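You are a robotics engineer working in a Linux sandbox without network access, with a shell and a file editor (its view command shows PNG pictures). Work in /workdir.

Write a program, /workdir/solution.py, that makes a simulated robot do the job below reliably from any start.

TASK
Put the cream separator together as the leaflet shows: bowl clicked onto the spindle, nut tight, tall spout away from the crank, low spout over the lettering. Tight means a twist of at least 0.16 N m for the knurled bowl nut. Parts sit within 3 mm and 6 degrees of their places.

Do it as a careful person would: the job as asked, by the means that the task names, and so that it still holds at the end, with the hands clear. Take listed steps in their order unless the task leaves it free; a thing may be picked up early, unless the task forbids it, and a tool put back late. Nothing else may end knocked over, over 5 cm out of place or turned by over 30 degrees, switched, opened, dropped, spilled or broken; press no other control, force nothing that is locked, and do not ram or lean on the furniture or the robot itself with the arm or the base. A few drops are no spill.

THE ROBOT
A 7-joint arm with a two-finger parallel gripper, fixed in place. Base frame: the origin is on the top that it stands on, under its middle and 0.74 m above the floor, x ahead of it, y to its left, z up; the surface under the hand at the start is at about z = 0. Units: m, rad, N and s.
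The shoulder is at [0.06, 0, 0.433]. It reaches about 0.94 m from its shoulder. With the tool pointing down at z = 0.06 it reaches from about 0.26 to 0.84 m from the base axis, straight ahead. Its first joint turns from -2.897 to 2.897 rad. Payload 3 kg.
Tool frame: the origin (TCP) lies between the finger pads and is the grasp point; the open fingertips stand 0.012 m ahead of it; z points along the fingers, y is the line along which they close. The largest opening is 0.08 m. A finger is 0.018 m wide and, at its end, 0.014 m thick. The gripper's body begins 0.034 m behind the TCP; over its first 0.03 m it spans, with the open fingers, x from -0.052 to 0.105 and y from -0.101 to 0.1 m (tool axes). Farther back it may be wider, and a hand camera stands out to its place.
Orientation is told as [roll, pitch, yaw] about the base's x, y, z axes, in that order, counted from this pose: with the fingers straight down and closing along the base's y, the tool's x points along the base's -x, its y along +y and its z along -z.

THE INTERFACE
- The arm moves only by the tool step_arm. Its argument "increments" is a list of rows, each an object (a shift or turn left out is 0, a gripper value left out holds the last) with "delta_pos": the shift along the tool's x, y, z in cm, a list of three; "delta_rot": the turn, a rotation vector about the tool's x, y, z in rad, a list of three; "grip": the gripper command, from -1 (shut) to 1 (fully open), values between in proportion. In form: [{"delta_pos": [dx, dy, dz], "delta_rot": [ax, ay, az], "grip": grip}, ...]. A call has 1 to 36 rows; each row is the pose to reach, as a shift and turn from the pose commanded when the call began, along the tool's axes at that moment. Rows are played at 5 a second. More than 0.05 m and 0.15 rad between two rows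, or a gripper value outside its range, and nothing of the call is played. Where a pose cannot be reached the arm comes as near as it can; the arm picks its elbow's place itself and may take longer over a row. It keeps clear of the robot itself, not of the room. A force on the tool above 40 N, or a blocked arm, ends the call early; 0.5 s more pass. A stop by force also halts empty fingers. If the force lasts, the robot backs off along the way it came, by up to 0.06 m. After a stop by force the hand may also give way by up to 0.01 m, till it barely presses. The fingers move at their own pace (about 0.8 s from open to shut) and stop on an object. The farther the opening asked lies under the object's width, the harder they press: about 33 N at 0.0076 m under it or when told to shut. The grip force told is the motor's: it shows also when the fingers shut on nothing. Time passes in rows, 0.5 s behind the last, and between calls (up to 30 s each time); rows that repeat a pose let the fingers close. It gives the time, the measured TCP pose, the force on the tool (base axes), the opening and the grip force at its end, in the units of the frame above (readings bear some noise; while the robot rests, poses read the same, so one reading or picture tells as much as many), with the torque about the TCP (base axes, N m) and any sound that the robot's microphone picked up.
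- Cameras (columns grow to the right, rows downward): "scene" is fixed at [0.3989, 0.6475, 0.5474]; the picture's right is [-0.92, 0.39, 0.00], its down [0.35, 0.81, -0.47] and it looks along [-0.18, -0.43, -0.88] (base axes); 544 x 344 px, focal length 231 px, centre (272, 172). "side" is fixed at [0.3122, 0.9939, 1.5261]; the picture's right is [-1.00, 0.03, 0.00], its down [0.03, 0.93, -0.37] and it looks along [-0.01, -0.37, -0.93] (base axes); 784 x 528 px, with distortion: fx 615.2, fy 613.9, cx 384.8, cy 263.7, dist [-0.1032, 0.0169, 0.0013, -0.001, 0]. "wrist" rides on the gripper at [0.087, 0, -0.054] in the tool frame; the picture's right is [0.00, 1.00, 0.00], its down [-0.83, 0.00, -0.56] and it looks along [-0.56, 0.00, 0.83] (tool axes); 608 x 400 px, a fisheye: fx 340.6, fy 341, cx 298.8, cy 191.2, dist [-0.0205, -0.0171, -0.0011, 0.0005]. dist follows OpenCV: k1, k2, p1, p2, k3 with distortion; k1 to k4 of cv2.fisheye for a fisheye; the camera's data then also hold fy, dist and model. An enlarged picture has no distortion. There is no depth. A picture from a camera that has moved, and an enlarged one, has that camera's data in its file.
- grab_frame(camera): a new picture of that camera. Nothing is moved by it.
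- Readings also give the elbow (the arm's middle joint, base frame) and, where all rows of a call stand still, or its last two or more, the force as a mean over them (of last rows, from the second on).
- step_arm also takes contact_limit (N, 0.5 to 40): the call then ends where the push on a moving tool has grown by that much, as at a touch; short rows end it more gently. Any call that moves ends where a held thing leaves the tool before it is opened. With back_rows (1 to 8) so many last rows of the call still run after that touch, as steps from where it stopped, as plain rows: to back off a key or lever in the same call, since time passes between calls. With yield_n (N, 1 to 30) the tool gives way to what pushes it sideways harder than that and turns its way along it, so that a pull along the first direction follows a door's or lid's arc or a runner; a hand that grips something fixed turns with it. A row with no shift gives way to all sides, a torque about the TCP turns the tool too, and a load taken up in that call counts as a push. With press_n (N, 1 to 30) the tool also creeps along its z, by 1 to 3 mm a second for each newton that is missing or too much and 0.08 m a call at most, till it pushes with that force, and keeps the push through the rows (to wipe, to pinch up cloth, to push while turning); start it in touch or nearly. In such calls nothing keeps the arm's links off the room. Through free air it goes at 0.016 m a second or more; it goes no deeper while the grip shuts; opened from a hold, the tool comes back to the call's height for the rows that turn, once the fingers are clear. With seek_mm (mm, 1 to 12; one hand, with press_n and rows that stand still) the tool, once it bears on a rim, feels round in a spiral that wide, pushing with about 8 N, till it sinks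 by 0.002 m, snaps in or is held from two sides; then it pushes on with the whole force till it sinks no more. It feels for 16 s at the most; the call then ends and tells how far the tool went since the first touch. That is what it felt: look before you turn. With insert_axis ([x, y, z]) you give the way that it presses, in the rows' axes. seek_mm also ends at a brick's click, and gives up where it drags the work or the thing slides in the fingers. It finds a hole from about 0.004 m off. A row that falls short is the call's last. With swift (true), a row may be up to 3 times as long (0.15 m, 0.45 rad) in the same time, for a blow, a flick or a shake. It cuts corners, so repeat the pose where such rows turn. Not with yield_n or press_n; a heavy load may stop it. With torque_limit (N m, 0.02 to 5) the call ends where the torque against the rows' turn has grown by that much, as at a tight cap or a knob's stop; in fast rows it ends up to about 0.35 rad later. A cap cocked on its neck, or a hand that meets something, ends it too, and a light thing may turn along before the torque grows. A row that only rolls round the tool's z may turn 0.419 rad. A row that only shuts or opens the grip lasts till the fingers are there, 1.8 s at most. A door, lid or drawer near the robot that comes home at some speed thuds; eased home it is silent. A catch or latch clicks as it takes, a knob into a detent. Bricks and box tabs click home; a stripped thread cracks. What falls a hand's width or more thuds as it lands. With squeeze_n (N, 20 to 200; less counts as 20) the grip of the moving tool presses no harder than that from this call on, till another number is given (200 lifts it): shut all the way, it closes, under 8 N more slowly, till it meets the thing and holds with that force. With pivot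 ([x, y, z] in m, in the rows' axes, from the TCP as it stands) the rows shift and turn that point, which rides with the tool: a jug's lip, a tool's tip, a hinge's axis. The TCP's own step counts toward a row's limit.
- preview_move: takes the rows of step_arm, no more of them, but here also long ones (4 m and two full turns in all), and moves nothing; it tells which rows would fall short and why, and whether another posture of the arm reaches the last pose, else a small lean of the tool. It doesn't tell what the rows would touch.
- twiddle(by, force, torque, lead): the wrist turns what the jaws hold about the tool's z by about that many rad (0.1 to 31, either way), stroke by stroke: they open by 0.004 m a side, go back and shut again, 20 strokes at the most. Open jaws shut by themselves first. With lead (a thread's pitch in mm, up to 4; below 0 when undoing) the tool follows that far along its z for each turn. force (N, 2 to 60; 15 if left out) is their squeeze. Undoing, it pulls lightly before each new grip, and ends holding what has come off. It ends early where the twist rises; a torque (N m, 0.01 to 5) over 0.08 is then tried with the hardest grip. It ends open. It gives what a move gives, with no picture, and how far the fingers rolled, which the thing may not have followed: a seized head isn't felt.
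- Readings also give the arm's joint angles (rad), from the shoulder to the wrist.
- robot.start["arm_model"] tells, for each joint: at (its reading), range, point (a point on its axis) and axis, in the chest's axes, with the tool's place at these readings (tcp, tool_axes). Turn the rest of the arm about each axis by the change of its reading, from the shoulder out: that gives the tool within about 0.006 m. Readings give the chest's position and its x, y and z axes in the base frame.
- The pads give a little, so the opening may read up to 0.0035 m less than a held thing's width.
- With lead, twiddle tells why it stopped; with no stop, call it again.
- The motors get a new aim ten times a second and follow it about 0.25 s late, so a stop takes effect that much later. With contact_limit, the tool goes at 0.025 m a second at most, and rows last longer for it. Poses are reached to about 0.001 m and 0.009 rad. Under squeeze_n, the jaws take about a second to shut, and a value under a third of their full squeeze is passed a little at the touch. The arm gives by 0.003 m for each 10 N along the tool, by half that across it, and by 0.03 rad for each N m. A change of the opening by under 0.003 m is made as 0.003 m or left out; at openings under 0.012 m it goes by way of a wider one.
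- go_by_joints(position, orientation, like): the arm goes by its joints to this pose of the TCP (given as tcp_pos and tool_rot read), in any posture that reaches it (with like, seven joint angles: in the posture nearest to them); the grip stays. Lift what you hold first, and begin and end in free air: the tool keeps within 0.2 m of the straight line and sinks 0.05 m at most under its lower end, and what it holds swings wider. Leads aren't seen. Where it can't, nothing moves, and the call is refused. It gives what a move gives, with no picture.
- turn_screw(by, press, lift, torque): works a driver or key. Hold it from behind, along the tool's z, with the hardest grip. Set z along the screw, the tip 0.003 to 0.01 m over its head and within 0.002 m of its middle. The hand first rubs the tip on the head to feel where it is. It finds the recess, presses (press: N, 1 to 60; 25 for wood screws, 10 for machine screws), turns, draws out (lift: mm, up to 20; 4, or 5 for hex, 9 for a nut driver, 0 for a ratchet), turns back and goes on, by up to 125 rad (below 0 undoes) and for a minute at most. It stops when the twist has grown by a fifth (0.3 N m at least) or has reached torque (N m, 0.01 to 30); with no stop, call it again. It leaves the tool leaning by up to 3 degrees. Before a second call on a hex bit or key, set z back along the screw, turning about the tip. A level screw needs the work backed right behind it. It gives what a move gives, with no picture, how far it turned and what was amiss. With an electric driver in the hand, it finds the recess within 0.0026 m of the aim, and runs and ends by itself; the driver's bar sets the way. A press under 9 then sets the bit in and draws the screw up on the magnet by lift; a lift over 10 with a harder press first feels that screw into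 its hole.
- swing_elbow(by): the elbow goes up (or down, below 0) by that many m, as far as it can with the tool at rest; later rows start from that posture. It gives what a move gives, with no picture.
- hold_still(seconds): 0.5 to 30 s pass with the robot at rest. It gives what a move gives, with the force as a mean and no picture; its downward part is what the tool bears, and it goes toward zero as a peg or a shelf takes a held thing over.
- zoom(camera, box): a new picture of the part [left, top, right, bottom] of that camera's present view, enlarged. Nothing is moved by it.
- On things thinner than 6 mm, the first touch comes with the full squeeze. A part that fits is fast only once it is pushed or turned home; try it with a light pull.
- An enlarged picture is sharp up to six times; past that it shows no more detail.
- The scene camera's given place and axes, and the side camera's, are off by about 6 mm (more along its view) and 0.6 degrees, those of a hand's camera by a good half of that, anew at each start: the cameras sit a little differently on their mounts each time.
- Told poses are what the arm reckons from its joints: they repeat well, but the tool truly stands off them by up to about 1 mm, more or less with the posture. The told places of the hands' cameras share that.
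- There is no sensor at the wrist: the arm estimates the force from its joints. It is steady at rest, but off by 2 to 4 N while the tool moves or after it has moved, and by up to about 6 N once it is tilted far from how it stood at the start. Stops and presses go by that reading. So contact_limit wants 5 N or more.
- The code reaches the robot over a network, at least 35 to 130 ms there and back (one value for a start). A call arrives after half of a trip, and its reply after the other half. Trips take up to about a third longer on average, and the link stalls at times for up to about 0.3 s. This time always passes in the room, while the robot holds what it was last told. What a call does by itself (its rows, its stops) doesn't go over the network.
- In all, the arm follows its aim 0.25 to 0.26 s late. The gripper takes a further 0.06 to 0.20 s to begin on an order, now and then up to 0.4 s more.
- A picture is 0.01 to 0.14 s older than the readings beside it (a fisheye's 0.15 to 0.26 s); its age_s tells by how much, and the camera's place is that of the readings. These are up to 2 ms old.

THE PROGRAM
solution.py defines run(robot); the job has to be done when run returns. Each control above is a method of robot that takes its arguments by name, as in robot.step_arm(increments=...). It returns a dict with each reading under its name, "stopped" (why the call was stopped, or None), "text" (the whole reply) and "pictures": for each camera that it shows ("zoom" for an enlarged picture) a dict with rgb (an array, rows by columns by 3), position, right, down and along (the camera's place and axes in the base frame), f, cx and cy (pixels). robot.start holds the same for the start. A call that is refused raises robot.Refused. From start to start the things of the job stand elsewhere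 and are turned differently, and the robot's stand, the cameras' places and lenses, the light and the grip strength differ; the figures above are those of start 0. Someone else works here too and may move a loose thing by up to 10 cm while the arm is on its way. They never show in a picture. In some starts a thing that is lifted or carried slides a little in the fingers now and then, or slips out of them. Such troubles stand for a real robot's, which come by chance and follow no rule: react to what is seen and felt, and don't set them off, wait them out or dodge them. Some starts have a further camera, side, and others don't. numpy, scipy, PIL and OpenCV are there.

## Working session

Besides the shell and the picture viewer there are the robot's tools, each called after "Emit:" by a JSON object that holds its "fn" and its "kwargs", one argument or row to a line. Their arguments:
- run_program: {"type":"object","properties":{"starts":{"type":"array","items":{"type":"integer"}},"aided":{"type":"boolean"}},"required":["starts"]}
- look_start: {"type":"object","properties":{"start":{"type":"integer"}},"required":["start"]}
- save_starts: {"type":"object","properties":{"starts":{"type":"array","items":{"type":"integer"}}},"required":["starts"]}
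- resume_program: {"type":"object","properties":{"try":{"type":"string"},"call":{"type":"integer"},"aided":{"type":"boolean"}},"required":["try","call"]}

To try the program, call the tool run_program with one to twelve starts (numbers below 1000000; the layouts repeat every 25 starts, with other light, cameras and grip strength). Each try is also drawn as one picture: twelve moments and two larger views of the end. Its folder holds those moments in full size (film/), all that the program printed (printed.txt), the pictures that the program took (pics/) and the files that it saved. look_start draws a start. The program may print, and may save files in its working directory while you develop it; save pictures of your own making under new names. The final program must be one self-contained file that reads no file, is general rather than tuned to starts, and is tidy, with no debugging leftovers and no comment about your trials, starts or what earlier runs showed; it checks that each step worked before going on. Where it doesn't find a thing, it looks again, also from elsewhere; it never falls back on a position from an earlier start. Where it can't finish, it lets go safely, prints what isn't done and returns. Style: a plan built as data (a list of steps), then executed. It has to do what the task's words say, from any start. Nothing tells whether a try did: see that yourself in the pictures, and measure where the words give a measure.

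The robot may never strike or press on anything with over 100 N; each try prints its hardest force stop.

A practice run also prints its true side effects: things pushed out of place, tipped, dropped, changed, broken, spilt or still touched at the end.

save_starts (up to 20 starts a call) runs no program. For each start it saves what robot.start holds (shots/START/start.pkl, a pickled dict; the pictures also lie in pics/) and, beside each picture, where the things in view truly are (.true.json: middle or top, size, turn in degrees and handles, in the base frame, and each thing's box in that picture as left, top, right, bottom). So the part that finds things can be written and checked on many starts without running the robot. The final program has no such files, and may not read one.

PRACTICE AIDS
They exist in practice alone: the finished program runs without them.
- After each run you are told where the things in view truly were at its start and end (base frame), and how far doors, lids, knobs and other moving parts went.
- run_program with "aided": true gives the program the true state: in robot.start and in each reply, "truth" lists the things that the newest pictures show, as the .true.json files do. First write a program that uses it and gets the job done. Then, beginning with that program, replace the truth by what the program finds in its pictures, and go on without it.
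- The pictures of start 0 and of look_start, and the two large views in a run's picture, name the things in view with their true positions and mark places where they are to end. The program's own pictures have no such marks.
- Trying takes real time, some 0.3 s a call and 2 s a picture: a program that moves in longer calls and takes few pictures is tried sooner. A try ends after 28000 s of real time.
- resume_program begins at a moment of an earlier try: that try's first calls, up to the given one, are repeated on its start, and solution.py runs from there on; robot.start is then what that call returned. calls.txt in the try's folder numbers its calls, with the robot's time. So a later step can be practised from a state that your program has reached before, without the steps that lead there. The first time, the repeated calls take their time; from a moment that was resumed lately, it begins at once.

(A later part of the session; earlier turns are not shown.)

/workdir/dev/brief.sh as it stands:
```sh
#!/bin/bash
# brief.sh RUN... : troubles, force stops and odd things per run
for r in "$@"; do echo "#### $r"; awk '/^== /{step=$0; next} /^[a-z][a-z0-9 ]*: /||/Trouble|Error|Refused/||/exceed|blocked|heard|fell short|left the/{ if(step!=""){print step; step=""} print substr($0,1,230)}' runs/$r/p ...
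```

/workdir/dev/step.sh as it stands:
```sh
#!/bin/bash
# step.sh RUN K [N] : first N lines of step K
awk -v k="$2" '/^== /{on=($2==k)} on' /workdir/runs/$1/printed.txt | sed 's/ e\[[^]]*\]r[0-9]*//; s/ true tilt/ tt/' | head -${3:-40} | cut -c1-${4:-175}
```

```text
    #439 step1  t938.3 p[11.0 -3.0 412.5] e[-0.1 -0.0 0.1]r4 j0.13,-0.78 F[-1.8 -0.8 0.6] g70.6/0 
  seat STOPPER [1.9 0.5 274.7] tilt 3.8 yaw -154 s0.74 err [-1.8 0.7 0.7] true tilt 4 off [1.6 0.5 1.0]
The separator is together.
    #441 step2  t940.2 p[10.6 -2.5 490.2] e[-0.0 -0.4 0.4]r7 j0.15,-0.77 F[-1.0 -1.1 0.8] g70.6/0 
-                                                                                                                                                                                                                                                                                                                                                                                                                                                                                                                                                                                                                                                                                                                                                                                                                                                                                                                                                                                                                                                                                                                                                                                                                                                                                                                                                                                                                                                                                                                                                                                                                                                                                                                                                                                                                                                                       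                                                                                                                                                                                                         done real 5288s

start 35: the program ran to its end; ended at 1008 s after 477 calls; force stops 0; side effects: none; picture: runs/030_start35/film.png
truly, at the start (base frame, m): copper distributor middle [0.681, 0.188, 0.022], turned 172.0 degrees; skimming disc middle [0.516, 0.311, 0.022], turned 135.0 degrees; skimming disc middle [0.433, 0.369, 0.022], turned 38.0 degrees; skimming disc middle [0.078, 0.364, 0.022], turned -114.0 degrees; skimming disc middle [0.298, 0.489, 0.022], turned -114.0 degrees; skimming disc middle [0.37, 0.422, 0.022], turned -126.0 degrees; skimming disc middle [0.187, 0.642, 0.022], turned -152.0 degrees; brass top disc middle [0.58, 0.248, 0.023], turned 135.0 degrees; bowl hood middle [0.327, 0.18, 0.064], turned -43.0 degrees; tall milk spout middle [0.379, -0.005, 0.047], turned 169.0 degrees; low cream spout middle [0.511, 0.173, 0.031], turned -45.0 degrees; float chamber middle [0.139, 0.52, 0.03], turned 110.0 degrees; copper float middle [-0.011, 0.763, 0.013], turned -82.0 degrees; milk tank middle [-0.035, 0.58, 0.044], turned 135.0 degrees; tank stopper middle [0.061, 0.388, 0.017], turned -102.0 degrees; bowl bottom middle [0.396, 0.276, 0.073], turned 135.0 degrees
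truly, at the end (base frame, m): copper distributor middle [0.25, 0.364, 0.124], turned -128.0 degrees; skimming disc middle [0.25, 0.364, 0.134], turned 174.0 degrees; skimming disc middle [0.251, 0.364, 0.164], turned 112.0 degrees; skimming disc middle [0.251, 0.364, 0.184], turned -120.0 degrees; skimming disc middle [0.251, 0.364, 0.174], turned 157.0 degrees; skimming disc middle [0.251, 0.364, 0.154], turned 154.0 degrees; skimming disc middle [0.251, 0.364, 0.144], turned 176.0 degrees; brass top disc middle [0.251, 0.364, 0.194], turned 142.0 degrees; bowl hood middle [0.25, 0.364, 0.166], turned -5.0 degrees; tall milk spout middle [0.272, 0.344, 0.172], turned -45.0 degrees; low cream spout middle [0.272, 0.385, 0.229], turned 45.0 degrees; float chamber middle [0.251, 0.364, 0.262], turned 98.0 degrees; copper float middle [0.251, 0.364, 0.265], turned -145.0 degrees; milk tank middle [0.25, 0.364, 0.307], turned 78.0 degrees; tank stopper middle [0.251, 0.364, 0.324], turned -65.0 degrees; bowl bottom middle [0.251, 0.364, 0.169], turned 145.0 degrees
352.0] e[-0.1 0.2 2.3]r4 j0.06,1.34 F[0.1 0.2 1.2] g27.7/0 
    #474 step4  t1005.2 p[-2.2 2.1 407.2] e[0.0 -0.4 0.2]r3 j0.08,1.15 F[-0.1 0.9 -0.5] g27.7/0 
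    #475 step1  t1006.4 p[-2.3 2.0 407.0] e[0.1 -0.4 0.0]r3 j0.08,1.15 F[0.3 2.5 0.6] g69.8/0 
  seat STOPPER [-1.3 1.0 273.9] tilt 0.1 yaw -30 s0.71 err [0.2 -2.6 -0.4] true tilt 0 off [-1.0 0.7 0.2]
The separator is together.
    #477 step3  t1008.4 p[-2.0 2.3 490.5] e[-0.4 -0.4 0.3]r3 j0.09,0.95 F[-0.7 1.5 -1.1] g69.8/0 
-                                                                                                                                                                                                                                                                                                                                                                                                                                                                                                                                                                                                                                                                                                                                                                                                                                                                                                                                                                                                                                                                                                                                                                                                                                                                                                                                                                                                                                                                                                                                                                                                                                                                                                                                                                                                                                                                                                                                                                                                                                                                                done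 real 5024s

start 36: the program ran to its end; ended at 909 s after 428 calls; force stops 0; side effects: none; picture: runs/030_start36/film.png
truly, at the start (base frame, m): copper distributor middle [0.634, 0.177, 0.019], turned 57.0 degrees; skimming disc middle [0.499, 0.35, 0.022], turned -127.0 degrees; skimming disc middle [0.445, 0.418, 0.022], turned -93.0 degrees; skimming disc middle [0.365, 0.509, 0.022], turned 50.0 degrees; skimming disc middle [0.29, 0.537, 0.022], turned 135.0 degrees; skimming disc middle [0.226, 0.609, 0.022], turned 121.0 degrees; skimming disc middle [0.172, 0.68, 0.022], turned 161.0 degrees; brass top disc middle [0.544, 0.283, 0.023], turned 135.0 degrees; bowl hood middle [0.272, 0.255, 0.064], turned -100.0 degrees; tall milk spout middle [0.351, 0.031, 0.046], turned -124.0 degrees; low cream spout middle [0.476, 0.208, 0.031], turned -45.0 degrees; float chamber middle [0.095, 0.57, 0.03], turned 105.0 degrees; copper float middle [0.063, 0.774, 0.023], turned 88.0 degrees; milk tank middle [-0.071, 0.615, 0.044], turned 135.0 degrees; tank stopper middle [0.024, 0.452, 0.019], turned -34.0 degrees; bowl bottom middle [0.361, 0.311, 0.073], turned 135.0 degrees
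truly, at the end (base frame, m): copper distributor middle [0.216, 0.4, 0.124], turned 120.0 degrees; skimming disc middle [0.216, 0.399, 0.174], turned -96.0 degrees; skimming disc middle [0.216, 0.399, 0.164], turned -72.0 degrees; skimming disc middle [0.216, 0.399, 0.144], turned 69.0 degrees; skimming disc middle [0.216, 0.4, 0.154], turned 152.0 degrees; skimming disc middle [0.216, 0.4, 0.184], turned 120.0 degrees; skimming disc middle [0.216, 0.399, 0.134], turned 140.0 degrees; brass top disc middle [0.216, 0.399, 0.194], turned 142.0 degrees; bowl hood middle [0.215, 0.4, 0.166], turned -82.0 degrees; tall milk spout middle [0.237, 0.379, 0.172], turned -45.0 degrees; low cream spout middle [0.237, 0.42, 0.229], turned 45.0 degrees; float chamber middle [0.217, 0.4, 0.262], turned 74.0 degrees; copper float middle [0.216, 0.4, 0.265], turned 74.0 degrees; milk tank middle [0.216, 0.4, 0.307], turned 94.0 degrees; tank stopper middle [0.216, 0.4, 0.324], turned -112.0 degrees; bowl bottom middle [0.216, 0.399, 0.169], turned 146.0 degrees
354.5] e[0.0 0.0 -0.1]r0 j0.04,1.23 F[-1.2 -2.1 1.7] g28.4/0 
    #425 step4  t905.6 p[-6.6 0.9 409.9] e[0.3 -0.4 0.4]r0 j0.05,1.09 F[-2.6 -1.1 1.4] g28.4/0 
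    #426 step1  t906.8 p[-6.9 0.7 409.8] e[0.6 -0.5 0.3]r0 j0.05,1.09 F[-3.0 -1.4 1.0] g69.4/0 
  seat STOPPER [-0.9 -0.7 274.8] tilt 0.3 yaw -4 s0.80 err [1.6 -0.4 0.7] true tilt 0 off [-1.0 -0.5 1.1]
The separator is together.
    #428 step3  t908.8 p[-7.6 0.4 490.0] e[0.8 -0.5 0.2]r2 j0.05,0.95 F[-2.2 -2.1 0.6] g69.4/0 
-                                                                                                                                                                                                                                                                                                                                                                                                                                                                                                                                                                                                                                                                                                                                                                                                                                                                                                                                                                                                                                                                                                                                                                                                                                                                                                                                                                                                                                                                                                                                                                                                                                                                                                                                                                                                                                                                                                                                                                                                                                                                                done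 real 5499s
```

```bash
cd /workdir; dev/brief.sh 030_start{40,43,44,25,26,28,39,41,42,62,35,36} | grep -v "heard: snap\|== 0 bowl" | sed 's/ e\[[^]]*\]r[0-9]*//' | cut -c1-190
```

```text
#### 030_start40
    #50 go_b0  t115.9 p[-162.4 -42.5 187.1] j-0.18,0.09 F[0.6 0.4 -0.2] g0.0/24 stopped: the held thing left the tool
bowl bottom: it slipped out of the fingers
== 5 disc 4 after call 148 real 1312s
    #158 step14  t309.0 p[-93.6 -152.1 237.4] j0.05,-0.15 F[1.2 1.2 -1.1] g0.0/24 heard: thud stopped in row 7: the held thing left the tool
disc 4: it slipped out of the fingers
== 9 hood after call 242 real 1888s
hood: it does not go down
== 14 float after call 425 real 4970s
     16 float: there was no room for the hand round it
#### 030_start43
== 9 hood after call 243 real 2028s
hood: it does not go down
== 16 stopper after call 484 real 6078s
     18 stopper: there was no room for the hand round it
#### 030_start44
== 4 disc 3 after call 119 real 1152s
disc 3: it slipped out of the fingers
disc 3: the fingers met something on the way down
== 12 low spout after call 332 real 4101s
    #343 step18  t780.4 p[-313.7 -71.1 278.7] j0.06,-0.23 F[0.1 -1.1 -1.0] g0.0/34 heard: thud stopped in row 8: the held thing left the tool
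low spout: it slipped out of the fingers
== 16 stopper after call 442 real 5035s
      5 stopper: things are not where they were
stopper: there is no clear way for the arm
#### 030_start25
== 16 stopper after call 454 real 5997s
stopper: things are not where they were
stopper: there was no room for the hand round it
#### 030_start26
== 10 nut after call 310 real 2346s
    #319 step4  t595.1 p[311.2 -146.4 56.6] j0.18,-0.34 F[0.8 -0.9 1.9] g0.0/29 stopped in row 4: the held thing left the tool
nut: it slipped out of the fingers
== 11 tall spout after call 344 real 4186s
    #356 step18  t823.9 p[-407.4 184.4 316.6] j0.01,0.28 F[0.5 -1.2 3.3] g0.0/26 heard: thud stopped in row 8: the held thing left the tool
tall spout: it slipped out of the fingers
tall spout: things are not where they were
      6 tall spout: there was no room for the hand round it
#### 030_start28
== 5 disc 4 after call 173 real 1630s
disc 4: it does not go down
== 14 float after call 392 real 5184s
float: it may sit up to 3 mm off, where the fingers cannot get at it
#### 030_start39
== 8 top disc after call 187 real 1656s
top disc: things are not where they were
== 9 hood after call 213 real 1814s
     16 hood: there was no room for the hand round it
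#### 030_start41
== 1 distributor after call 118 real 1436s
distributor: it does not go down
== 14 float after call 414 real 5358s
float: it may sit up to 3 mm off, where the fingers cannot get at it
#### 030_start42
#### 030_start62
== 2 disc 1 after call 77 real 875s
disc 1: things are not where they were
#### 030_start35
== 8 top disc after call 195 real 1598s
top disc: it slipped out of the fingers
    #204 step1  t385.3 p[-315.1 -149.3 79.2] j-0.18,0.29 F[-0.5 -0.8 -1.2] g0.0/26 stopped in row 1: the held thing left the tool
top disc: the arm was stopped: stopped in row 1: the held thing left the tool; the commanded pose is now the measured one
top disc: things are not where they were
== 16 stopper after call 408 real 4510s
    #449 go_b0  t966.4 p[-273.0 -49.0 158.8] j0.22,0.43 F[-0.4 1.1 0.6] g0.0/26 heard: thud stopped: the held thing left the tool
stopper: it slipped out of the fingers
#### 030_start36
== 9 hood after call 210 real 1661s
hood: it does not go down
```

```bash
cd /workdir && f(){ sed 's/ e\[[^]]*\]r[0-9]*//; s/ true tilt/ tt/' | cut -c1-150; }; echo 39; awk '/survey \(/{on=1} /^== 0/{exit} on' runs/030_start39/printed.txt | f | grep -i "hood\|leaflet\|spout\|survey"; dev/step.sh 030_start39 9 40 160 | grep -v "#" | head -14; echo 40; dev/step.sh 030_start40 14 60 160 | grep -v "#" | head -12; echo 43; dev/step.sh 030_start43 16 60 160 | grep -v "#" | head -8; echo 26;  dev/step.sh 030_start26 11 60 160 | grep -v "go_b" | head -28
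```

```text
39
  survey (526.8s): 
     LEAFLET [407.8 218.1 -12.3] tilt 0.8 yaw -6 s0.64
     LOW_SPOUT [-289.4 -49.4 0.1] tilt 0.4 yaw 180 s0.88 err [-2.0 0.2 -0.5] tt 0
     TALL_SPOUT [-334.4 121.5 -0.5] tilt 0.7 yaw -159 s0.80 err [-1.3 -0.2 -0.9] tt 0
     HOOD [368.5 256.2 24.5] tilt 90.4 yaw -127 s0.62 err [-476.2 330.5 -27.0] tt 15
== 9 hood after call 213 real 1814s
  any_grasp (1.7s): None
  inspect@217: HOOD [369.2 261.2 8.7] tilt 91.9 yaw 110 s0.65 err [-479.7 327.8 -44.2] tt 15 moved [-3.5 -2.7 -17.2]
  any_grasp (0.8s): None
  any_grasp (0.8s): None
  any_grasp (0.3s): TANK grip 0 z64 open 20 lean 7 tool tilt 7
  inspect@220: TANK [354.4 50.2 0.4] tilt 0.1 yaw -123 s0.88 err [-1.0 -0.3 0.3] tt 0 moved [0.6 0.3 0.4]
  in_hand@225: TANK [354.1 49.6 39.5] tilt 0.3 yaw -122 s0.80 err [-1.4 -1.3 0.3] tt 0 moved [1.2 -0.5 0.1]
  in_hand@229: TANK [-159.6 -39.6 25.3] tilt 0.2 yaw 169 s0.83 err [-1.1 0.5 0.1] tt 0 moved [0.1 -0.7 0.0]
  park (69.3s): TANK [-159.5 -39.6 0.4] tilt 0.2 yaw 169 s0.00 err [-1.1 -0.4 0.2] tt 0
  any_grasp (1.1s): None
  inspect@239: HOOD [369.0 260.9 5.1] tilt 92.3 yaw 109 s0.69 err [-479.3 327.9 -48.2] tt 15 moved [0.4 0.1 -4.0]
  any_grasp (1.0s): None
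  shove (0.2s): None
40
== 14 float after call 425 real 4970s
  any_grasp (7.5s): None
  inspect@429: TANK [372.1 -14.5 0.6] tilt 0.1 yaw -94 s0.87 err [0.7 -0.4 0.5] tt 0 moved [0.2 -0.0 0.6]
  inspect@430: FLOAT [410.5 -175.9 -0.1] tilt 0.1 yaw -178 s0.78 err [1.2 -0.3 -0.7] tt 0 moved [0.4 0.4 -0.1]
  any_grasp (7.0s): None
  any_grasp (8.5s): None
  any_grasp (0.2s): TANK grip 0 z64 open 20 lean 7 tool tilt 7
  inspect@435: TANK [371.8 -14.7 0.6] tilt 0.1 yaw -141 s0.87 err [0.9 -0.7 0.5] tt 0 moved [0.1 -0.3 0.0]
  in_hand@440: TANK [370.2 -15.4 40.2] tilt 0.5 yaw -142 s0.83 err [0.6 -0.6 0.1] tt 1 moved [1.3 -2.4 -0.1]
  in_hand@444: TANK [-240.0 -40.3 25.2] tilt 0.1 yaw 149 s0.83 err [0.3 -0.5 0.1] tt 0 moved [0.3 -0.3 -0.2]
  park (96.3s): TANK [-240.6 -39.1 0.2] tilt 0.1 yaw 149 s0.00 err [0.1 -1.1 0.1] tt 0
  any_grasp (13.1s): None
43
== 16 stopper after call 484 real 6078s
  any_grasp (3.9s): None
  inspect@488: HOLDER [209.5 90.9 -1.8] tilt 0.9 yaw -90 s0.82 moved [-0.2 0.8 -1.8]
  inspect@489: STOPPER [128.8 90.0 9.8] tilt 97.3 yaw -73 s0.71 err [0.2 0.1 -1.3] tt 98 moved [-0.5 0.5 -4.6]
  any_grasp (3.9s): None
  shove (70.3s): None
stopper: there was no room for the hand round it
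  any_grasp (4.1s): None
26
== 11 tall spout after call 344 real 4186s
  any_grasp (4.6s): TALL_SPOUT grip 0 z85 open 20 lean 15 tool tilt 21
    #345 step1  t807.8 p[0.2 1.3 280.5] j0.49,0.41 F[0.8 -0.9 2.1] g20.4/0 
  inspect@349: TALL_SPOUT [-428.0 146.1 -4.1] tilt 7.4 yaw -25 s0.83 err [0.1 -0.1 -1.0] tt 8 moved [-0.5 0.4 0.6]
    #350 step4  t816.1 p[-413.3 199.5 98.1] j0.09,0.60 F[0.0 -1.4 3.0] g20.4/0 
    #351 step1 {'contact_limit': 6} t817.6 p[-413.3 200.0 76.3] j0.11,0.63 F[0.1 -0.5 2.8] g20.4/0 
    #352 step1 {'squeeze_n': 200.0} t818.6 p[-413.3 199.9 76.4] j0.11,0.63 F[0.2 -0.3 3.1] g4.5/36 
    #353 step4  t820.0 p[-413.1 199.8 115.8] j0.07,0.57 F[-0.1 -2.1 0.3] g4.3/37 
  in_hand@354: TALL_SPOUT [-428.1 146.4 35.4] tilt 7.6 yaw -26 s0.85 err [-0.7 -0.4 -0.4] tt 8 moved [-0.1 -0.4 -0.3]
  spin@355: TALL_SPOUT [-428.0 146.3 35.4] tilt 7.7 yaw -26 s0.86 err [-0.8 -0.3 -0.4] tt 8 was 0 off
    #356 step18  t823.9 p[-407.4 184.4 316.6] j0.01,0.28 F[0.5 -1.2 3.3] g0.0/26 heard: thud stopped in row 8: the held thing left the tool
tall spout: it slipped out of the fingers
    #357 step1  t824.7 p[-407.4 184.6 347.1] j0.01,0.27 F[0.1 -2.4 1.3] g0.0/26 
    #358 step1  t826.3 p[-407.5 184.7 346.7] j0.01,0.27 F[-0.3 -2.4 1.5] g79.7/0 
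    #359 step9  t828.7 p[-446.3 123.0 367.4] j0.10,0.00 F[0.5 -2.4 2.8] g79.7/0 
    #361 step6  t831.3 p[-475.4 181.3 249.7] j-0.02,0.22 F[0.5 -0.9 4.3] g79.7/0 
    #363 step10  t834.4 p[-421.8 62.9 250.4] j0.12,-0.23 F[-0.1 -1.4 2.0] g79.7/0 
  rummage (42.7s): ['TALL_SPOUT [-499.4 53.4 120.4] tilt 103.6 yaw -139 s0.46 err [-73.1 39.7 53.7] tt 90']
  look_round (81.0s): TALL_SPOUT [-499.4 53.4 120.4] tilt 103.6 yaw -139 s0.46 err [-73.1 39.7 53.7] tt 90
  any_grasp (0.0s): None
    #365 step1  t865.6 p[-422.0 63.2 250.4] j0.12,-0.22 F[0.0 -1.4 1.9] g79.7/0 
    #366 step6  t867.5 p[-483.9 37.7 328.6] j0.10,-0.02 F[-0.8 0.3 1.4] g79.7/0 
  inspect@367: TALL_SPOUT [-497.2 38.8 111.3] tilt 97.6 yaw -136 s0.15 err [-66.4 54.2 48.3] tt 90 moved [10.0 14.1 -4.6]
  inspect@367: TALL_SPOUT [-498.9 54.0 119.8] tilt 102.9 yaw -138 s0.13 err [-73.6 40.4 53.6] tt 90 moved [-0.3 0.6 -0.1]
    #368 step1  t869.2 p[-484.1 37.6 358.8] j0.10,-0.01 F[0.8 -0.5 0.6] g79.7/0 
    #369 step1  t870.0 p[-484.1 37.6 358.6] j0.10,-0.01 F[0.9 -0.4 0.7] g79.7/0 
    #370 step2  t871.0 p[-481.4 38.6 367.6] j0.10,-0.01 F[0.2 -0.4 0.6] g79.7/0 
    #372 step5  t873.5 p[-518.1 92.3 249.8] j0.04,0.20 F[1.0 -0.6 3.8] g79.7/0 
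```

```bash
cd /workdir && wc -l src/*.py && cat src/a_geom.py src/b_shapes.py src/c_cam.py
```

```text
  117 src/a_geom.py
  286 src/b_shapes.py
  117 src/c_cam.py
  153 src/d_find.py
   62 src/e_kin.py
  108 src/f_arm.py
  197 src/g_scene.py
   71 src/h_plan.py
  341 src/i_grasp.py
  524 src/j_job.py
 1976 total
import itertools
import math
import re
import time
from dataclasses import dataclass, replace
from functools import cached_property, lru_cache

import cv2
import numpy as np
from scipy.optimize import least_squares
from scipy.spatial.transform import Rotation

MM = 1e-3
UP = np.array([0.0, 0.0, 1.0])
TOOL_DOWN = np.diag([-1.0, 1.0, -1.0])


class Trouble(Exception):
    """A step did not work out; the text says what was seen or felt."""


# ---------------------------------------------------------------- geometry

def norm(v):
    return np.sqrt(np.einsum("...i,...i", v, v))


def unit(v):
    v = np.asarray(v, float)
    return v / (norm(v)[..., None] + 1e-12)


def turn(vector):
    return cv2.Rodrigues(np.asarray(vector, float))[0]


def turn_of(matrix):
    return Rotation.from_matrix(matrix).as_rotvec()


def heading(angle):
    return np.array([math.cos(angle), math.sin(angle), 0.0])


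def bearing(v):
    return math.atan2(v[1], v[0])


def wrap(angle):
    return (angle + math.pi) % math.tau - math.pi


def angle_between(a, b):
    return math.acos(np.clip(unit(a) @ unit(b), -1, 1))


def swing(a, b):
    """The shortest turn that takes direction a to direction b."""
    axis = np.cross(a, b)
    return turn(unit(axis if norm(axis) > 1e-9 else [1, 0, 0]) * angle_between(a, b))


def thinned(items, most):
    return items if len(items) <= most else items[np.linspace(0, len(items) - 1, most).astype(int)]


def circle(count):
    return np.arange(count) * math.tau / count


class Pose:
    """A rigid placement: called on points it maps them, and `@` chains two."""

    def __init__(self, p=(0, 0, 0), R=np.eye(3)):
        self.p, self.R = np.array(p, float), np.array(R, float)

    def __call__(self, points):
        return np.asarray(points, float) @ self.R.T + self.p

    def __matmul__(self, other):
        return Pose(self(other.p), self.R @ other.R)

    @property
    def inverse(self):
        return Pose(-self.R.T @ self.p, self.R.T)

    @property
    def axis(self):
        return self.R[:, 2]

    @property
    def yaw(self):
        return bearing(self.R[:, 0])

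    @property
    def tilt(self):
        return angle_between(self.axis, UP)

    def shifted(self, by):
        return Pose(self.p + by, self.R)

    def turned(self, vector, about):
        R = turn(vector)
        return Pose(about + R @ (self.p - about), R @ self.R)


def upright(p, yaw=0.0):
    return Pose(p, turn(UP * yaw))


def partway(a, b, share):
    return a.turned(share * turn_of(b.R @ a.R.T), a.p).shifted(share * (b.p - a.p))


def apart(a, b):
    """How far two poses differ, a turn counted as the way it takes a point 0.1 m off."""
    return norm(a.p - b.p) + 0.1 * norm(turn_of(a.R @ b.R.T))


# ---------------------------------------------------------------- solids

class Lathe:
    """A turned solid, from a closed (radius, height) profile in mm that runs
    outward along the underside and back along the top. A third entry marks a
    corner that is too faint to look for."""

    def __init__(self, profile, pose=Pose()):
        self.faint = [len(corner) > 2 or corner[0] == 0 for corner in profile]
        self.corners = np.array([corner[:2] for corner in profile]) * MM
        self.sides = [(a, b) for a, b in zip(self.corners, np.roll(self.corners, -1, 0)) if a[0] + b[0] > 0]
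        self.pose = pose

    @staticmethod
    def ring(radius, height, count):
        angles = (np.arange(count) + 0.5) * math.tau / count
        spokes = np.c_[np.cos(angles), np.sin(angles), np.zeros(count)]
        return radius * spokes + height * UP, np.cross(UP, spokes)

    def edges(self, eye):
        """Points and tangents on the creases, and on the outline as seen from eye."""
        eye = self.pose.inverse(eye)
        lines = [self.ring(r, z, int(330 * math.sqrt(r))) for (r, z), faint in zip(self.corners, self.faint) if not faint]
        for a, b in self.sides:
            dr, dz = b - a
            graze = (dz * a[0] + dr * (eye[2] - a[1])) / (dz * norm(eye[:2]) + 1e-9) if dz > 2 * MM else 1
            if abs(graze) < 0.97:
                count = max(2, int(norm(b - a) / (3 * MM)))
                along = a + np.outer((np.arange(count) + 0.5) / count, b - a)
                for side in (-1, 1):
                    plane = np.array([heading(bearing(eye) + side * math.acos(graze)), UP])
                    lines.append((along @ plane, np.tile(unit(b - a) @ plane, (count, 1))))
        if not lines:
            return np.zeros((0, 3)), np.zeros((0, 3))
        points, tangents = map(np.concatenate, zip(*lines))
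        return self.pose(points), tangents @ self.pose.R.T

    def surface(self, spacing):
        rings = [self.ring(r, z, 1 + int(math.tau * r / spacing))[0]
                 for a, b in self.sides for r, z in np.linspace(a, b, 1 + int(norm(b - a) / spacing), endpoint=False)]
        return self.pose(np.concatenate(rings))

    def hides(self, points, eye):
        back = self.pose.inverse
        p = back(points)
        d = unit(back(eye) - p)
        (r0, z0), (r1, z1) = (np.array(ends).T[:, :, None] for ends in zip(*self.sides))
        flat = abs(z1 - z0) < 1e-5
        t = (z0 - p[:, 2]) / (d[:, 2] + 1e-12)
        r = np.hypot(p[:, 0] + t * d[:, 0], p[:, 1] + t * d[:, 1])
        hit = flat & (t > MM / 2) & ((r - r0) * (r - r1) < 0)
        slope = (r1 - r0) / np.where(flat, 1, z1 - z0)
        wall = r0 + slope * (p[:, 2] - z0)
        a = (d[:, :2] ** 2).sum(1) - (slope * d[:, 2]) ** 2 + 1e-12
        b = (p[:, :2] * d[:, :2]).sum(1) - wall * slope * d[:, 2]
        root = b * b - a * ((p[:, :2] ** 2).sum(1) - wall ** 2)
        for side in (-1, 1):
            t = (side * np.sqrt(np.maximum(root, 0)) - b) / a
            z = p[:, 2] + t * d[:, 2]
            hit |= ~flat & (root > 1e-12) & (t > MM / 2) & ((z - z0) * (z - z1) < 0)
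        return hit.any(0)

    def distance(self, points):
        """How far the points are from the solid; below zero inside it."""
        p = self.pose.inverse(points)
        q = np.stack([norm(p[..., :2]), p[..., 2]], -1)
        gap, inside = np.inf, False
        for a, b in self.sides:
            along = np.clip((q - a) @ (b - a) / ((b - a) @ (b - a)), 0, 1)
            gap = np.minimum(gap, norm(q - a - along[..., None] * (b - a)))
            if a[1] != b[1]:
                wall = a[0] + (q[..., 1] - a[1]) * (b[0] - a[0]) / (b[1] - a[1])
                inside ^= ((a[1] > q[..., 1]) != (b[1] > q[..., 1])) & (q[..., 0] < wall)
        return np.where(inside, -gap, gap)


class Block:
    """A box, from its x, y and z ranges in mm."""

    def __init__(self, x, y, z, pose=Pose()):
        low, high = np.sort([x, y, z], axis=1).T * MM
        self.half = (high - low) / 2
        self.pose = pose @ Pose((low + high) / 2)

    def lattice(self, spacing):
        axes = [np.linspace(-h, h, 2 + int(2 * h / spacing)) for h in self.half]
        points = np.stack(np.meshgrid(*axes), -1).reshape(-1, 3)
        return points, abs(points) > self.half - 1e-9

    def edges(self, eye):
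        points, outer = self.lattice(max(3 * MM, self.half.max() / 20))
        on_edge = outer.sum(1) == 2
        return self.pose(points[on_edge]), ~outer[on_edge] @ self.pose.R.T

    def surface(self, spacing):
        points, outer = self.lattice(spacing)
        return self.pose(points[outer.any(1)])

    def hides(self, points, eye):
        back = self.pose.inverse
        p = back(points)
        d = unit(back(eye) - p) + 1e-12
        core = np.maximum(self.half - 0.1 * MM, 0)
        t = np.sort([(-core - p) / d, (core - p) / d], axis=0)
        return t[1].min(1) > np.maximum(t[0].max(1), 0)

    def distance(self, points):
        q = abs(self.pose.inverse(points)) - self.half
        return norm(np.maximum(q, 0)) + np.minimum(np.maximum(np.maximum(q[..., 0], q[..., 1]), q[..., 2]), 0)


class Drilled(Block):
    """A box with a hole down its middle."""

    def distance(self, points):
        return np.maximum(super().distance(points), 6 * MM - norm(self.pose.inverse(points)[..., :2]))


class Shape:
    """A rigid thing made of solids, with its origin under the middle of its foot. `colours`
    maps heights (mm) to the colour below them; `rests` are the tilts (degrees) it can lie at."""

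    def __init__(self, *solids, colours=None, rests=(0,)):
        self.solids, self.colours, self.rests = solids, colours or {}, np.radians(rests)
        self.round = len(solids) == 1 and isinstance(solids[0], Lathe)

    @cached_property
    def cloud(self):
        points = np.concatenate([solid.surface(5 * MM if self.radius < 0.12 else 9 * MM) for solid in self.solids])
        return points[self.distance(points) < MM / 2]

    @cached_property
    def sketch(self):
        """Fewer points than the cloud, but with all corners."""
        return np.concatenate([solid.surface(12 * MM) for solid in self.solids])

    @cached_property
    def bounds(self):
        return self.sketch.min(0), self.sketch.max(0)

    @cached_property
    def middle(self):
        return UP * sum(self.bounds) / 2

    @cached_property
    def radius(self):
        return norm(self.sketch - self.middle).max()

    def hides(self, points, eye):
        return np.any([solid.hides(points, eye) for solid in self.solids], axis=0)

    def distance(self, points):
        return np.min([solid.distance(points) for solid in self.solids], axis=0)

    def edges(self, eye, most):
        points, tangents = map(np.concatenate, zip(*(solid.edges(eye) for solid in self.solids)))
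        points, tangents = thinned(points, most), thinned(tangents, most)
        seen = ~self.hides(points, eye)
        return points[seen], tangents[seen]

    def patches(self, eye):
        """For each colour, points of the surface that face the eye."""
        points = thinned(self.cloud, 300)
        points = points[(self.distance(points + 2 * MM * unit(eye - points)) > MM) & ~self.hides(points, eye)]
        zone = np.searchsorted(list(self.colours), points[:, 2] / MM)
        return [(points[zone == k], colour) for k, colour in enumerate(self.colours.values())]


@dataclass(eq=False)
class Thing:
    """A shape at a place; score is the share of its edges that the pictures showed."""
    shape: Shape
    pose: Pose
    score: float = 0.0

    @cached_property
    def middle(self):
        return self.pose(self.shape.middle)

    @cached_property
    def cloud(self):
        return self.pose(self.shape.cloud)

    @property
    def sketch(self):
        return self.pose(self.shape.sketch)

    def distance(self, points):
        return self.shape.distance(self.pose.inverse(points))

    def hides(self, points, eye):
        back = self.pose.inverse
        return self.shape.hides(back(points), back(eye))

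    def at(self, pose):
        return Thing(self.shape, pose, self.score)

    def shifted(self, by):
        return self.at(self.pose.shifted(by))


def along_x(x, z, droop=0.0):
    """Lays a solid's axis along x, from the point (x, 0, z) in mm."""
    return Pose(np.array([x, 0, z]) * MM, turn([0, math.pi / 2 + droop, 0]))


def rod(radius, length, pose):
    return Lathe([(0, 0), (radius, 0, FAINT), (radius, length), (0, length)], pose)


def tube(height, droop):
    return Lathe([(0, 0), (8.5, 0, FAINT), (7, 59.2), (0, 59.2)], along_x(49, height, droop))


def cone(radius, shoulder, height, colour):
    return Shape(Lathe([(radius - 2, 0, FAINT), (radius, 0), (radius, 1.8), (13, shoulder), (13, height),
                        (8.3, height), (8.3, shoulder - 1, FAINT)]), colours={26: colour}, rests=(0, 125, 180))


FAINT = "faint"

# Colours as (log red/green, log blue/green).
STEEL, BRASS, COPPER, RED = (0.0, -0.04), (0.22, -0.8), (0.55, -0.5), (0.8, 0.0)
CREAM, YELLOW, BROWN, WOOD = (0.05, -0.12), (0.14, -0.57), (0.16, -0.1), (0.3, -0.4)

BOWL = Shape(Lathe([(0, 24), (5.3, 24, FAINT), (5.3, 1, FAINT), (6.4, 0), (38, 0), (38, 14), (34.4, 14), (34.4, 6, FAINT),
                    (7.9, 6), (7.9, 109.6, FAINT), (5.8, 113.4), (5.8, 123, FAINT), (5, 126), (0, 126)]),
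             colours={127: STEEL}, rests=(0, 106))
DISTRIBUTOR = cone(27, 13.7, 24, COPPER)
DISC = cone(29, 16.3, 24, STEEL)
TOP_DISC = cone(29, 16.3, 25, BRASS)
HOOD = Shape(Lathe([(31, 0), (34, 0), (34, 78.5), (16, 97.6), (16, 107.8), (8.2, 107.8), (8.2, 95, FAINT), (31, 77, FAINT)]),
             colours={108: STEEL}, rests=(0, 90))
NUT = Shape(Lathe([(6, 0), (15.8, 0), (15.8, 15), (6, 15)]), colours={16: BRASS}, rests=(0, 90))
TALL_SPOUT = Shape(Lathe([(41, 0), (45, 0), (45, 7, FAINT), (49.9, 7), (49.9, 87), (45.9, 87), (45.9, 70, FAINT), (32.9, 70),
                          (32.9, 67), (41, 67, FAINT)]), tube(77.7, 0.204), colours={88: STEEL})
LOW_SPOUT = Shape(Lathe([(20.9, 0, FAINT), (45, 0), (45, 7, FAINT), (49.9, 7), (49.9, 41), (45.9, 41), (45.9, 10, FAINT), (20.9, 10)]),
                  tube(17.8, 0.131), colours={42: YELLOW})
TUBES = {spout: Shape(spout.solids[-1], colours=spout.colours) for spout in (TALL_SPOUT, LOW_SPOUT)}
CHAMBER = Shape(Lathe([(4, 0, FAINT), (45, 0), (45, 7, FAINT), (49.9, 7), (49.9, 10), (29, 10, FAINT), (29, 39.2), (25.5, 39.2),
                       (25.5, 10, FAINT), (4, 10)]), colours={40: STEEL})
FLOAT = Shape(Lathe([(0, 0), (16, 0, FAINT), (22, 3), (22, 8), (6, 11), (6, 25), (0, 25)]), colours={26: COPPER}, rests=(0, 133))
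TANK = Shape(Lathe([(4.9, 0, FAINT), (24.5, 0, FAINT), (24.5, 9, FAINT), (33, 9, FAINT), (60, 27.8), (64.5, 64.2), (65, 68),
                    (62, 68), (57.3, 30, FAINT), (33, 12, FAINT), (11, 12, FAINT), (11, 26), (4.9, 26)]), colours={69: CREAM})
STOPPER = Shape(Lathe([(0, 0), (3, 0), (4.5, 2.1, FAINT), (4.9, 60.3, FAINT), (7.7, 60.3), (10.9, 64.2, FAINT), (10.9, 76.3),
                       (7, 80), (0, 80)]), colours={60: BRASS, 81: BROWN}, rests=(86, 0))
HOUSING = Shape(Lathe([(0, 12), (47, 12, FAINT), (35, 26, FAINT), (35, 72, FAINT), (51, 86.5), (51, 125), (46, 125), (46, 92, FAINT),
                       (13, 92, FAINT), (13, 96.3), (5, 96.3, FAINT), (5, 118.5, FAINT), (3.3, 120), (0, 120)]),
                Block((-70, 70), (-65, 65), (0, 11)),
                Lathe([(0, 0), (27, 0, FAINT), (27, 34), (18, 42, FAINT), (0, 42)], along_x(30, 62)),
                Block((73, 80), (-7, 7), (20, 68)),
                rod(9, 48, along_x(80, 25)), colours={126: RED})
MAT = Shape(Block((-440, 440), (-200, 130), (-10, 0)))
LEANING = Pose(UP * 0.009, turn([math.radians(59.4), 0, 0]))
LEAFLET = Shape(Block((-210, 210), (0, 297), (-5, 0), LEANING),
                *(Block((x, x), (7, 266), (0.5, 0.5), LEANING) for x in (-202.5, -122, -40.5, 40.5, 122, 202.5)),
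                *(Block((-202, 202), (y, y), (0.5, 0.5), LEANING) for y in (6.7, 93, 180, 266)))
HOLDER = Shape(Drilled((-20, 20), (-20, 20), (0, 20)), Lathe([(5.2, 1, FAINT), (6, 1, FAINT), (6, 20, FAINT), (5.2, 20)]),
               colours={21: WOOD})

# The robot: its stand and mast; the forearm, from the wrist along z; the room that the wrist may take up
# in any posture, in tool axes; and the faces of the open pads that the hand's camera sees.
PEDESTAL = Shape(Block((-200, 150), (-140, 220), (55, 105)), rod(100, 300, Pose([0.05, 0, 0.1])))
MAST = Shape(rod(32, 900, Pose([-0.16, 0.18, 0.1])))
FOREARM = Shape(rod(52, 194, Pose([0, -0.062, 0], turn([-math.pi / 2, 0, 0]))), Block((-52, 52), (55, 132), (0, 190)),
                rod(62, 280, Pose(UP * 0.12)))
WRIST = Shape(rod(192, 115, Pose(UP * -0.265)))
PADS = Shape(*(Block((8.75, 8.75), (s * 40, s * 49.7), (-5.4, 9.8)) for s in (-1, 1)),
             *(Block((-8.75, 8.75), (s * 40, s * 48.5), (-5.4, -5.4)) for s in (-1, 1)))
EYE = np.array([0.087, 0, -0.054])       # the hand's camera in tool axes


@lru_cache(maxsize=64)
def hand(gap):
    """The gripper in tool axes: two pads, two shanks, body, cameras and wrist."""
    g = gap / MM / 2
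    return Shape(*(Block((-9, 9), (s * g, s * (g + 14.5)), (-6, 12)) for s in (-1, 1)),
                 *(Block((-10.5, 10.5), (s * (g + 8), s * (g + 21)), (-15, -6)) for s in (-1, 1)),
                 *(Block((-10.5, 10.5), (s * (g + 11), s * (g + 26)), (-34, -15)) for s in (-1, 1)),
                 Block((-22, 22), (-101, 101), (-60, -34)), Block((-29, 29), (-101, 101), (-110, -60)),
                 Block((-52, -29), (-17, 17), (-82, -44)),
                 Block((-14, 14), (-14, 14), (-14, 14), Pose([0.094, 0, -0.065], turn([0, -0.6, 0]))),
                 Block((29, 85), (-6, 6), (-96, -68)), Block((-44, 44), (-88, 103), (-148, -110)),
                 Block((-45, 45), (-45, 45), (-295, -148)))


# ---------------------------------------------------------------- pictures

class Lens:
    """Pinhole or fisheye projection from camera axes to pixels."""

    def __init__(self, picture):
        self.focal = np.array([picture["f"], picture.get("fy", picture["f"])])
        self.centre = np.array([picture["cx"], picture["cy"]])
        self.size = np.array(picture["rgb"].shape[1::-1])
        self.fisheye = picture["dist"] if picture.get("model") == "fisheye" else None

    def pixels(self, q):
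        if self.fisheye is None:
            return q[..., :2] / np.maximum(q[..., 2:], 1e-4) * self.focal + self.centre
        t = np.minimum(np.arctan2(norm(q[..., :2]), q[..., 2]), 1.4)[..., None]
        bent = t * (1 + sum(k * t ** (2 * i + 2) for i, k in enumerate(self.fisheye)))
        return unit(q[..., :2]) * bent * self.focal + self.centre


def told_camera(picture):
    u, _, vt = np.linalg.svd(np.array([picture[k] for k in ("right", "down", "along")]).T)
    return Pose(picture["position"], u @ vt)


class View:
    """A picture of the hand's camera, with its edges sorted by direction."""
    DIRECTIONS = 12

    def __init__(self, picture, correction, gripper):
        self.lens, self.told, self.gripper = Lens(picture), told_camera(picture), gripper
        self.camera = self.told @ correction
        rgb = picture["rgb"].astype(np.float32)
        log = cv2.GaussianBlur(np.log(rgb + 20), (0, 0), 1.0)
        self.tint = log[..., [0, 2]] - log[..., [1]]
        root = np.sqrt(rgb + 15) / 5.5
        grey = root.mean(2, keepdims=True)
        smooth = cv2.GaussianBlur(grey, (0, 0), 1.0)[..., None] + cv2.GaussianBlur(root - grey, (0, 0), 1.5)
        self.gradient = [cv2.Sobel(smooth, -1, dx, 1 - dx) / 8 for dx in (1, 0)]

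    @cached_property
    def edge_distance(self):
        """Per direction, each pixel's distance in quarter pixels to the nearest edge that runs that way."""
        gx, gy = self.gradient
        xx, yy, xy = (gx * gx).mean(2), (gy * gy).mean(2), (gx * gy).mean(2)
        size = np.sqrt(xx + yy)
        xx, yy, xy = (cv2.GaussianBlur(a, (0, 0), 1.0) for a in (xx, yy, xy))
        normal = np.arctan2(2 * xy, xx - yy) / 2
        floor = max(0.005, 2.6 * np.percentile(size, 25))
        dx, dy = (np.int16(np.minimum(size / floor, 300) * 100 * f(normal)) for f in (np.cos, np.sin))
        edges = cv2.Canny(dx, dy, 100, 180, L2gradient=True) > 0
        maps = []
        for k in range(self.DIRECTIONS):
            off = abs(wrap(2 * (normal - k * math.pi / self.DIRECTIONS))) / 2
            distance = cv2.distanceTransform(np.uint8(~(edges & (off < 0.27))), cv2.DIST_L2, 3)
            maps.append(np.pad(np.uint8(np.minimum(distance, 63) * 4 + 0.5)[1:-1, 1:-1], 1, constant_values=255))
        return np.array(maps)

    def pixels(self, points):
        return self.lens.pixels(self.camera.inverse(points))

    def scale(self, point):
        """Metres to a pixel at that point."""
        return max(self.camera.inverse(point)[2], 0.02) / self.lens.focal[0]

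    def within(self, uv, border=3):
        return ((uv > border) & (uv < self.lens.size - border)).all(-1)

    def shows(self, points, others=()):
        seen = self.within(self.pixels(points)) & ~self.gripper.hides(points, self.camera.p)
        middle = points.mean(0) if len(points) else self.camera.p
        spread = norm(points - middle).max(initial=0)
        ray = unit(self.camera.p - middle)
        for other in others:
            if norm(np.cross(other.middle - middle, ray)) < other.shape.radius + spread:
                seen &= ~other.hides(points, self.camera.p)
        return seen

    def outline(self, thing, others=(), most=2000):
        """The thing's edge points that this picture should show, with their tangents."""
        points, tangents = thing.shape.edges(thing.pose.inverse(self.camera.p), most)
        points, tangents = thing.pose(points), tangents @ thing.pose.R.T
        seen = self.shows(points, others)
        return points[seen], tangents[seen]

    def normals(self, points, tangents):
        run = unit(self.pixels(points + 1e-4 * tangents) - self.pixels(points))
        return np.stack([-run[..., 1], run[..., 0]], -1)

    def lookup(self, image, points, *lead):
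        uv = np.clip(self.pixels(points) + 0.5, 0, self.lens.size - 1).astype(int)
        return image[(*lead, uv[..., 1], uv[..., 0])]

    def agreement(self, points, normals, tolerance):
        """From 0 to 1: how near each point is to an edge of the right direction."""
        direction = np.rint(np.arctan2(normals[..., 1], normals[..., 0]) * self.DIRECTIONS / math.pi).astype(int)
        miss = self.lookup(self.edge_distance, points, direction % self.DIRECTIONS) / 4
        width = max(1.3, tolerance / self.scale(points.reshape(-1, 3)[0]))
        return np.exp(-0.5 * (miss / width) ** 2)

    def colour_miss(self, points, colour):
        return norm(np.median(self.lookup(self.tint, points), -2) - colour)

    def nearest_edges(self, uv, normals, reach):
        """Along each normal: the offset of the best edge within reach (pixels), and its weight."""
        steps = np.arange(-reach, reach + 0.01, 0.5)
        grid = np.float32(uv[:, None] + steps[:, None] * normals[:, None])
        gx, gy = (cv2.remap(g, grid[..., 0], grid[..., 1], cv2.INTER_CUBIC) for g in self.gradient)
        nx, ny = normals.T[:, :, None, None]
        across, along = norm(gx * nx + gy * ny), norm(gy * nx - gx * ny)
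        left, mid, right = across[:, :-2], across[:, 1:-1], across[:, 2:]
        clear = np.maximum(mid - 1.5 * along[:, 1:-1], 0) * (mid > left) * (mid >= right)
        weight = clear / (clear + 0.03) * np.exp(-1.4 * (steps[1:-1] / reach) ** 2)
        offset = steps[1:-1] + 0.25 * (left - right) / np.minimum(left - 2 * mid + right, -1e-9)
        best = np.arange(len(uv)), weight.argmax(1)
        return np.clip(offset[best], -reach, reach), weight[best]
```

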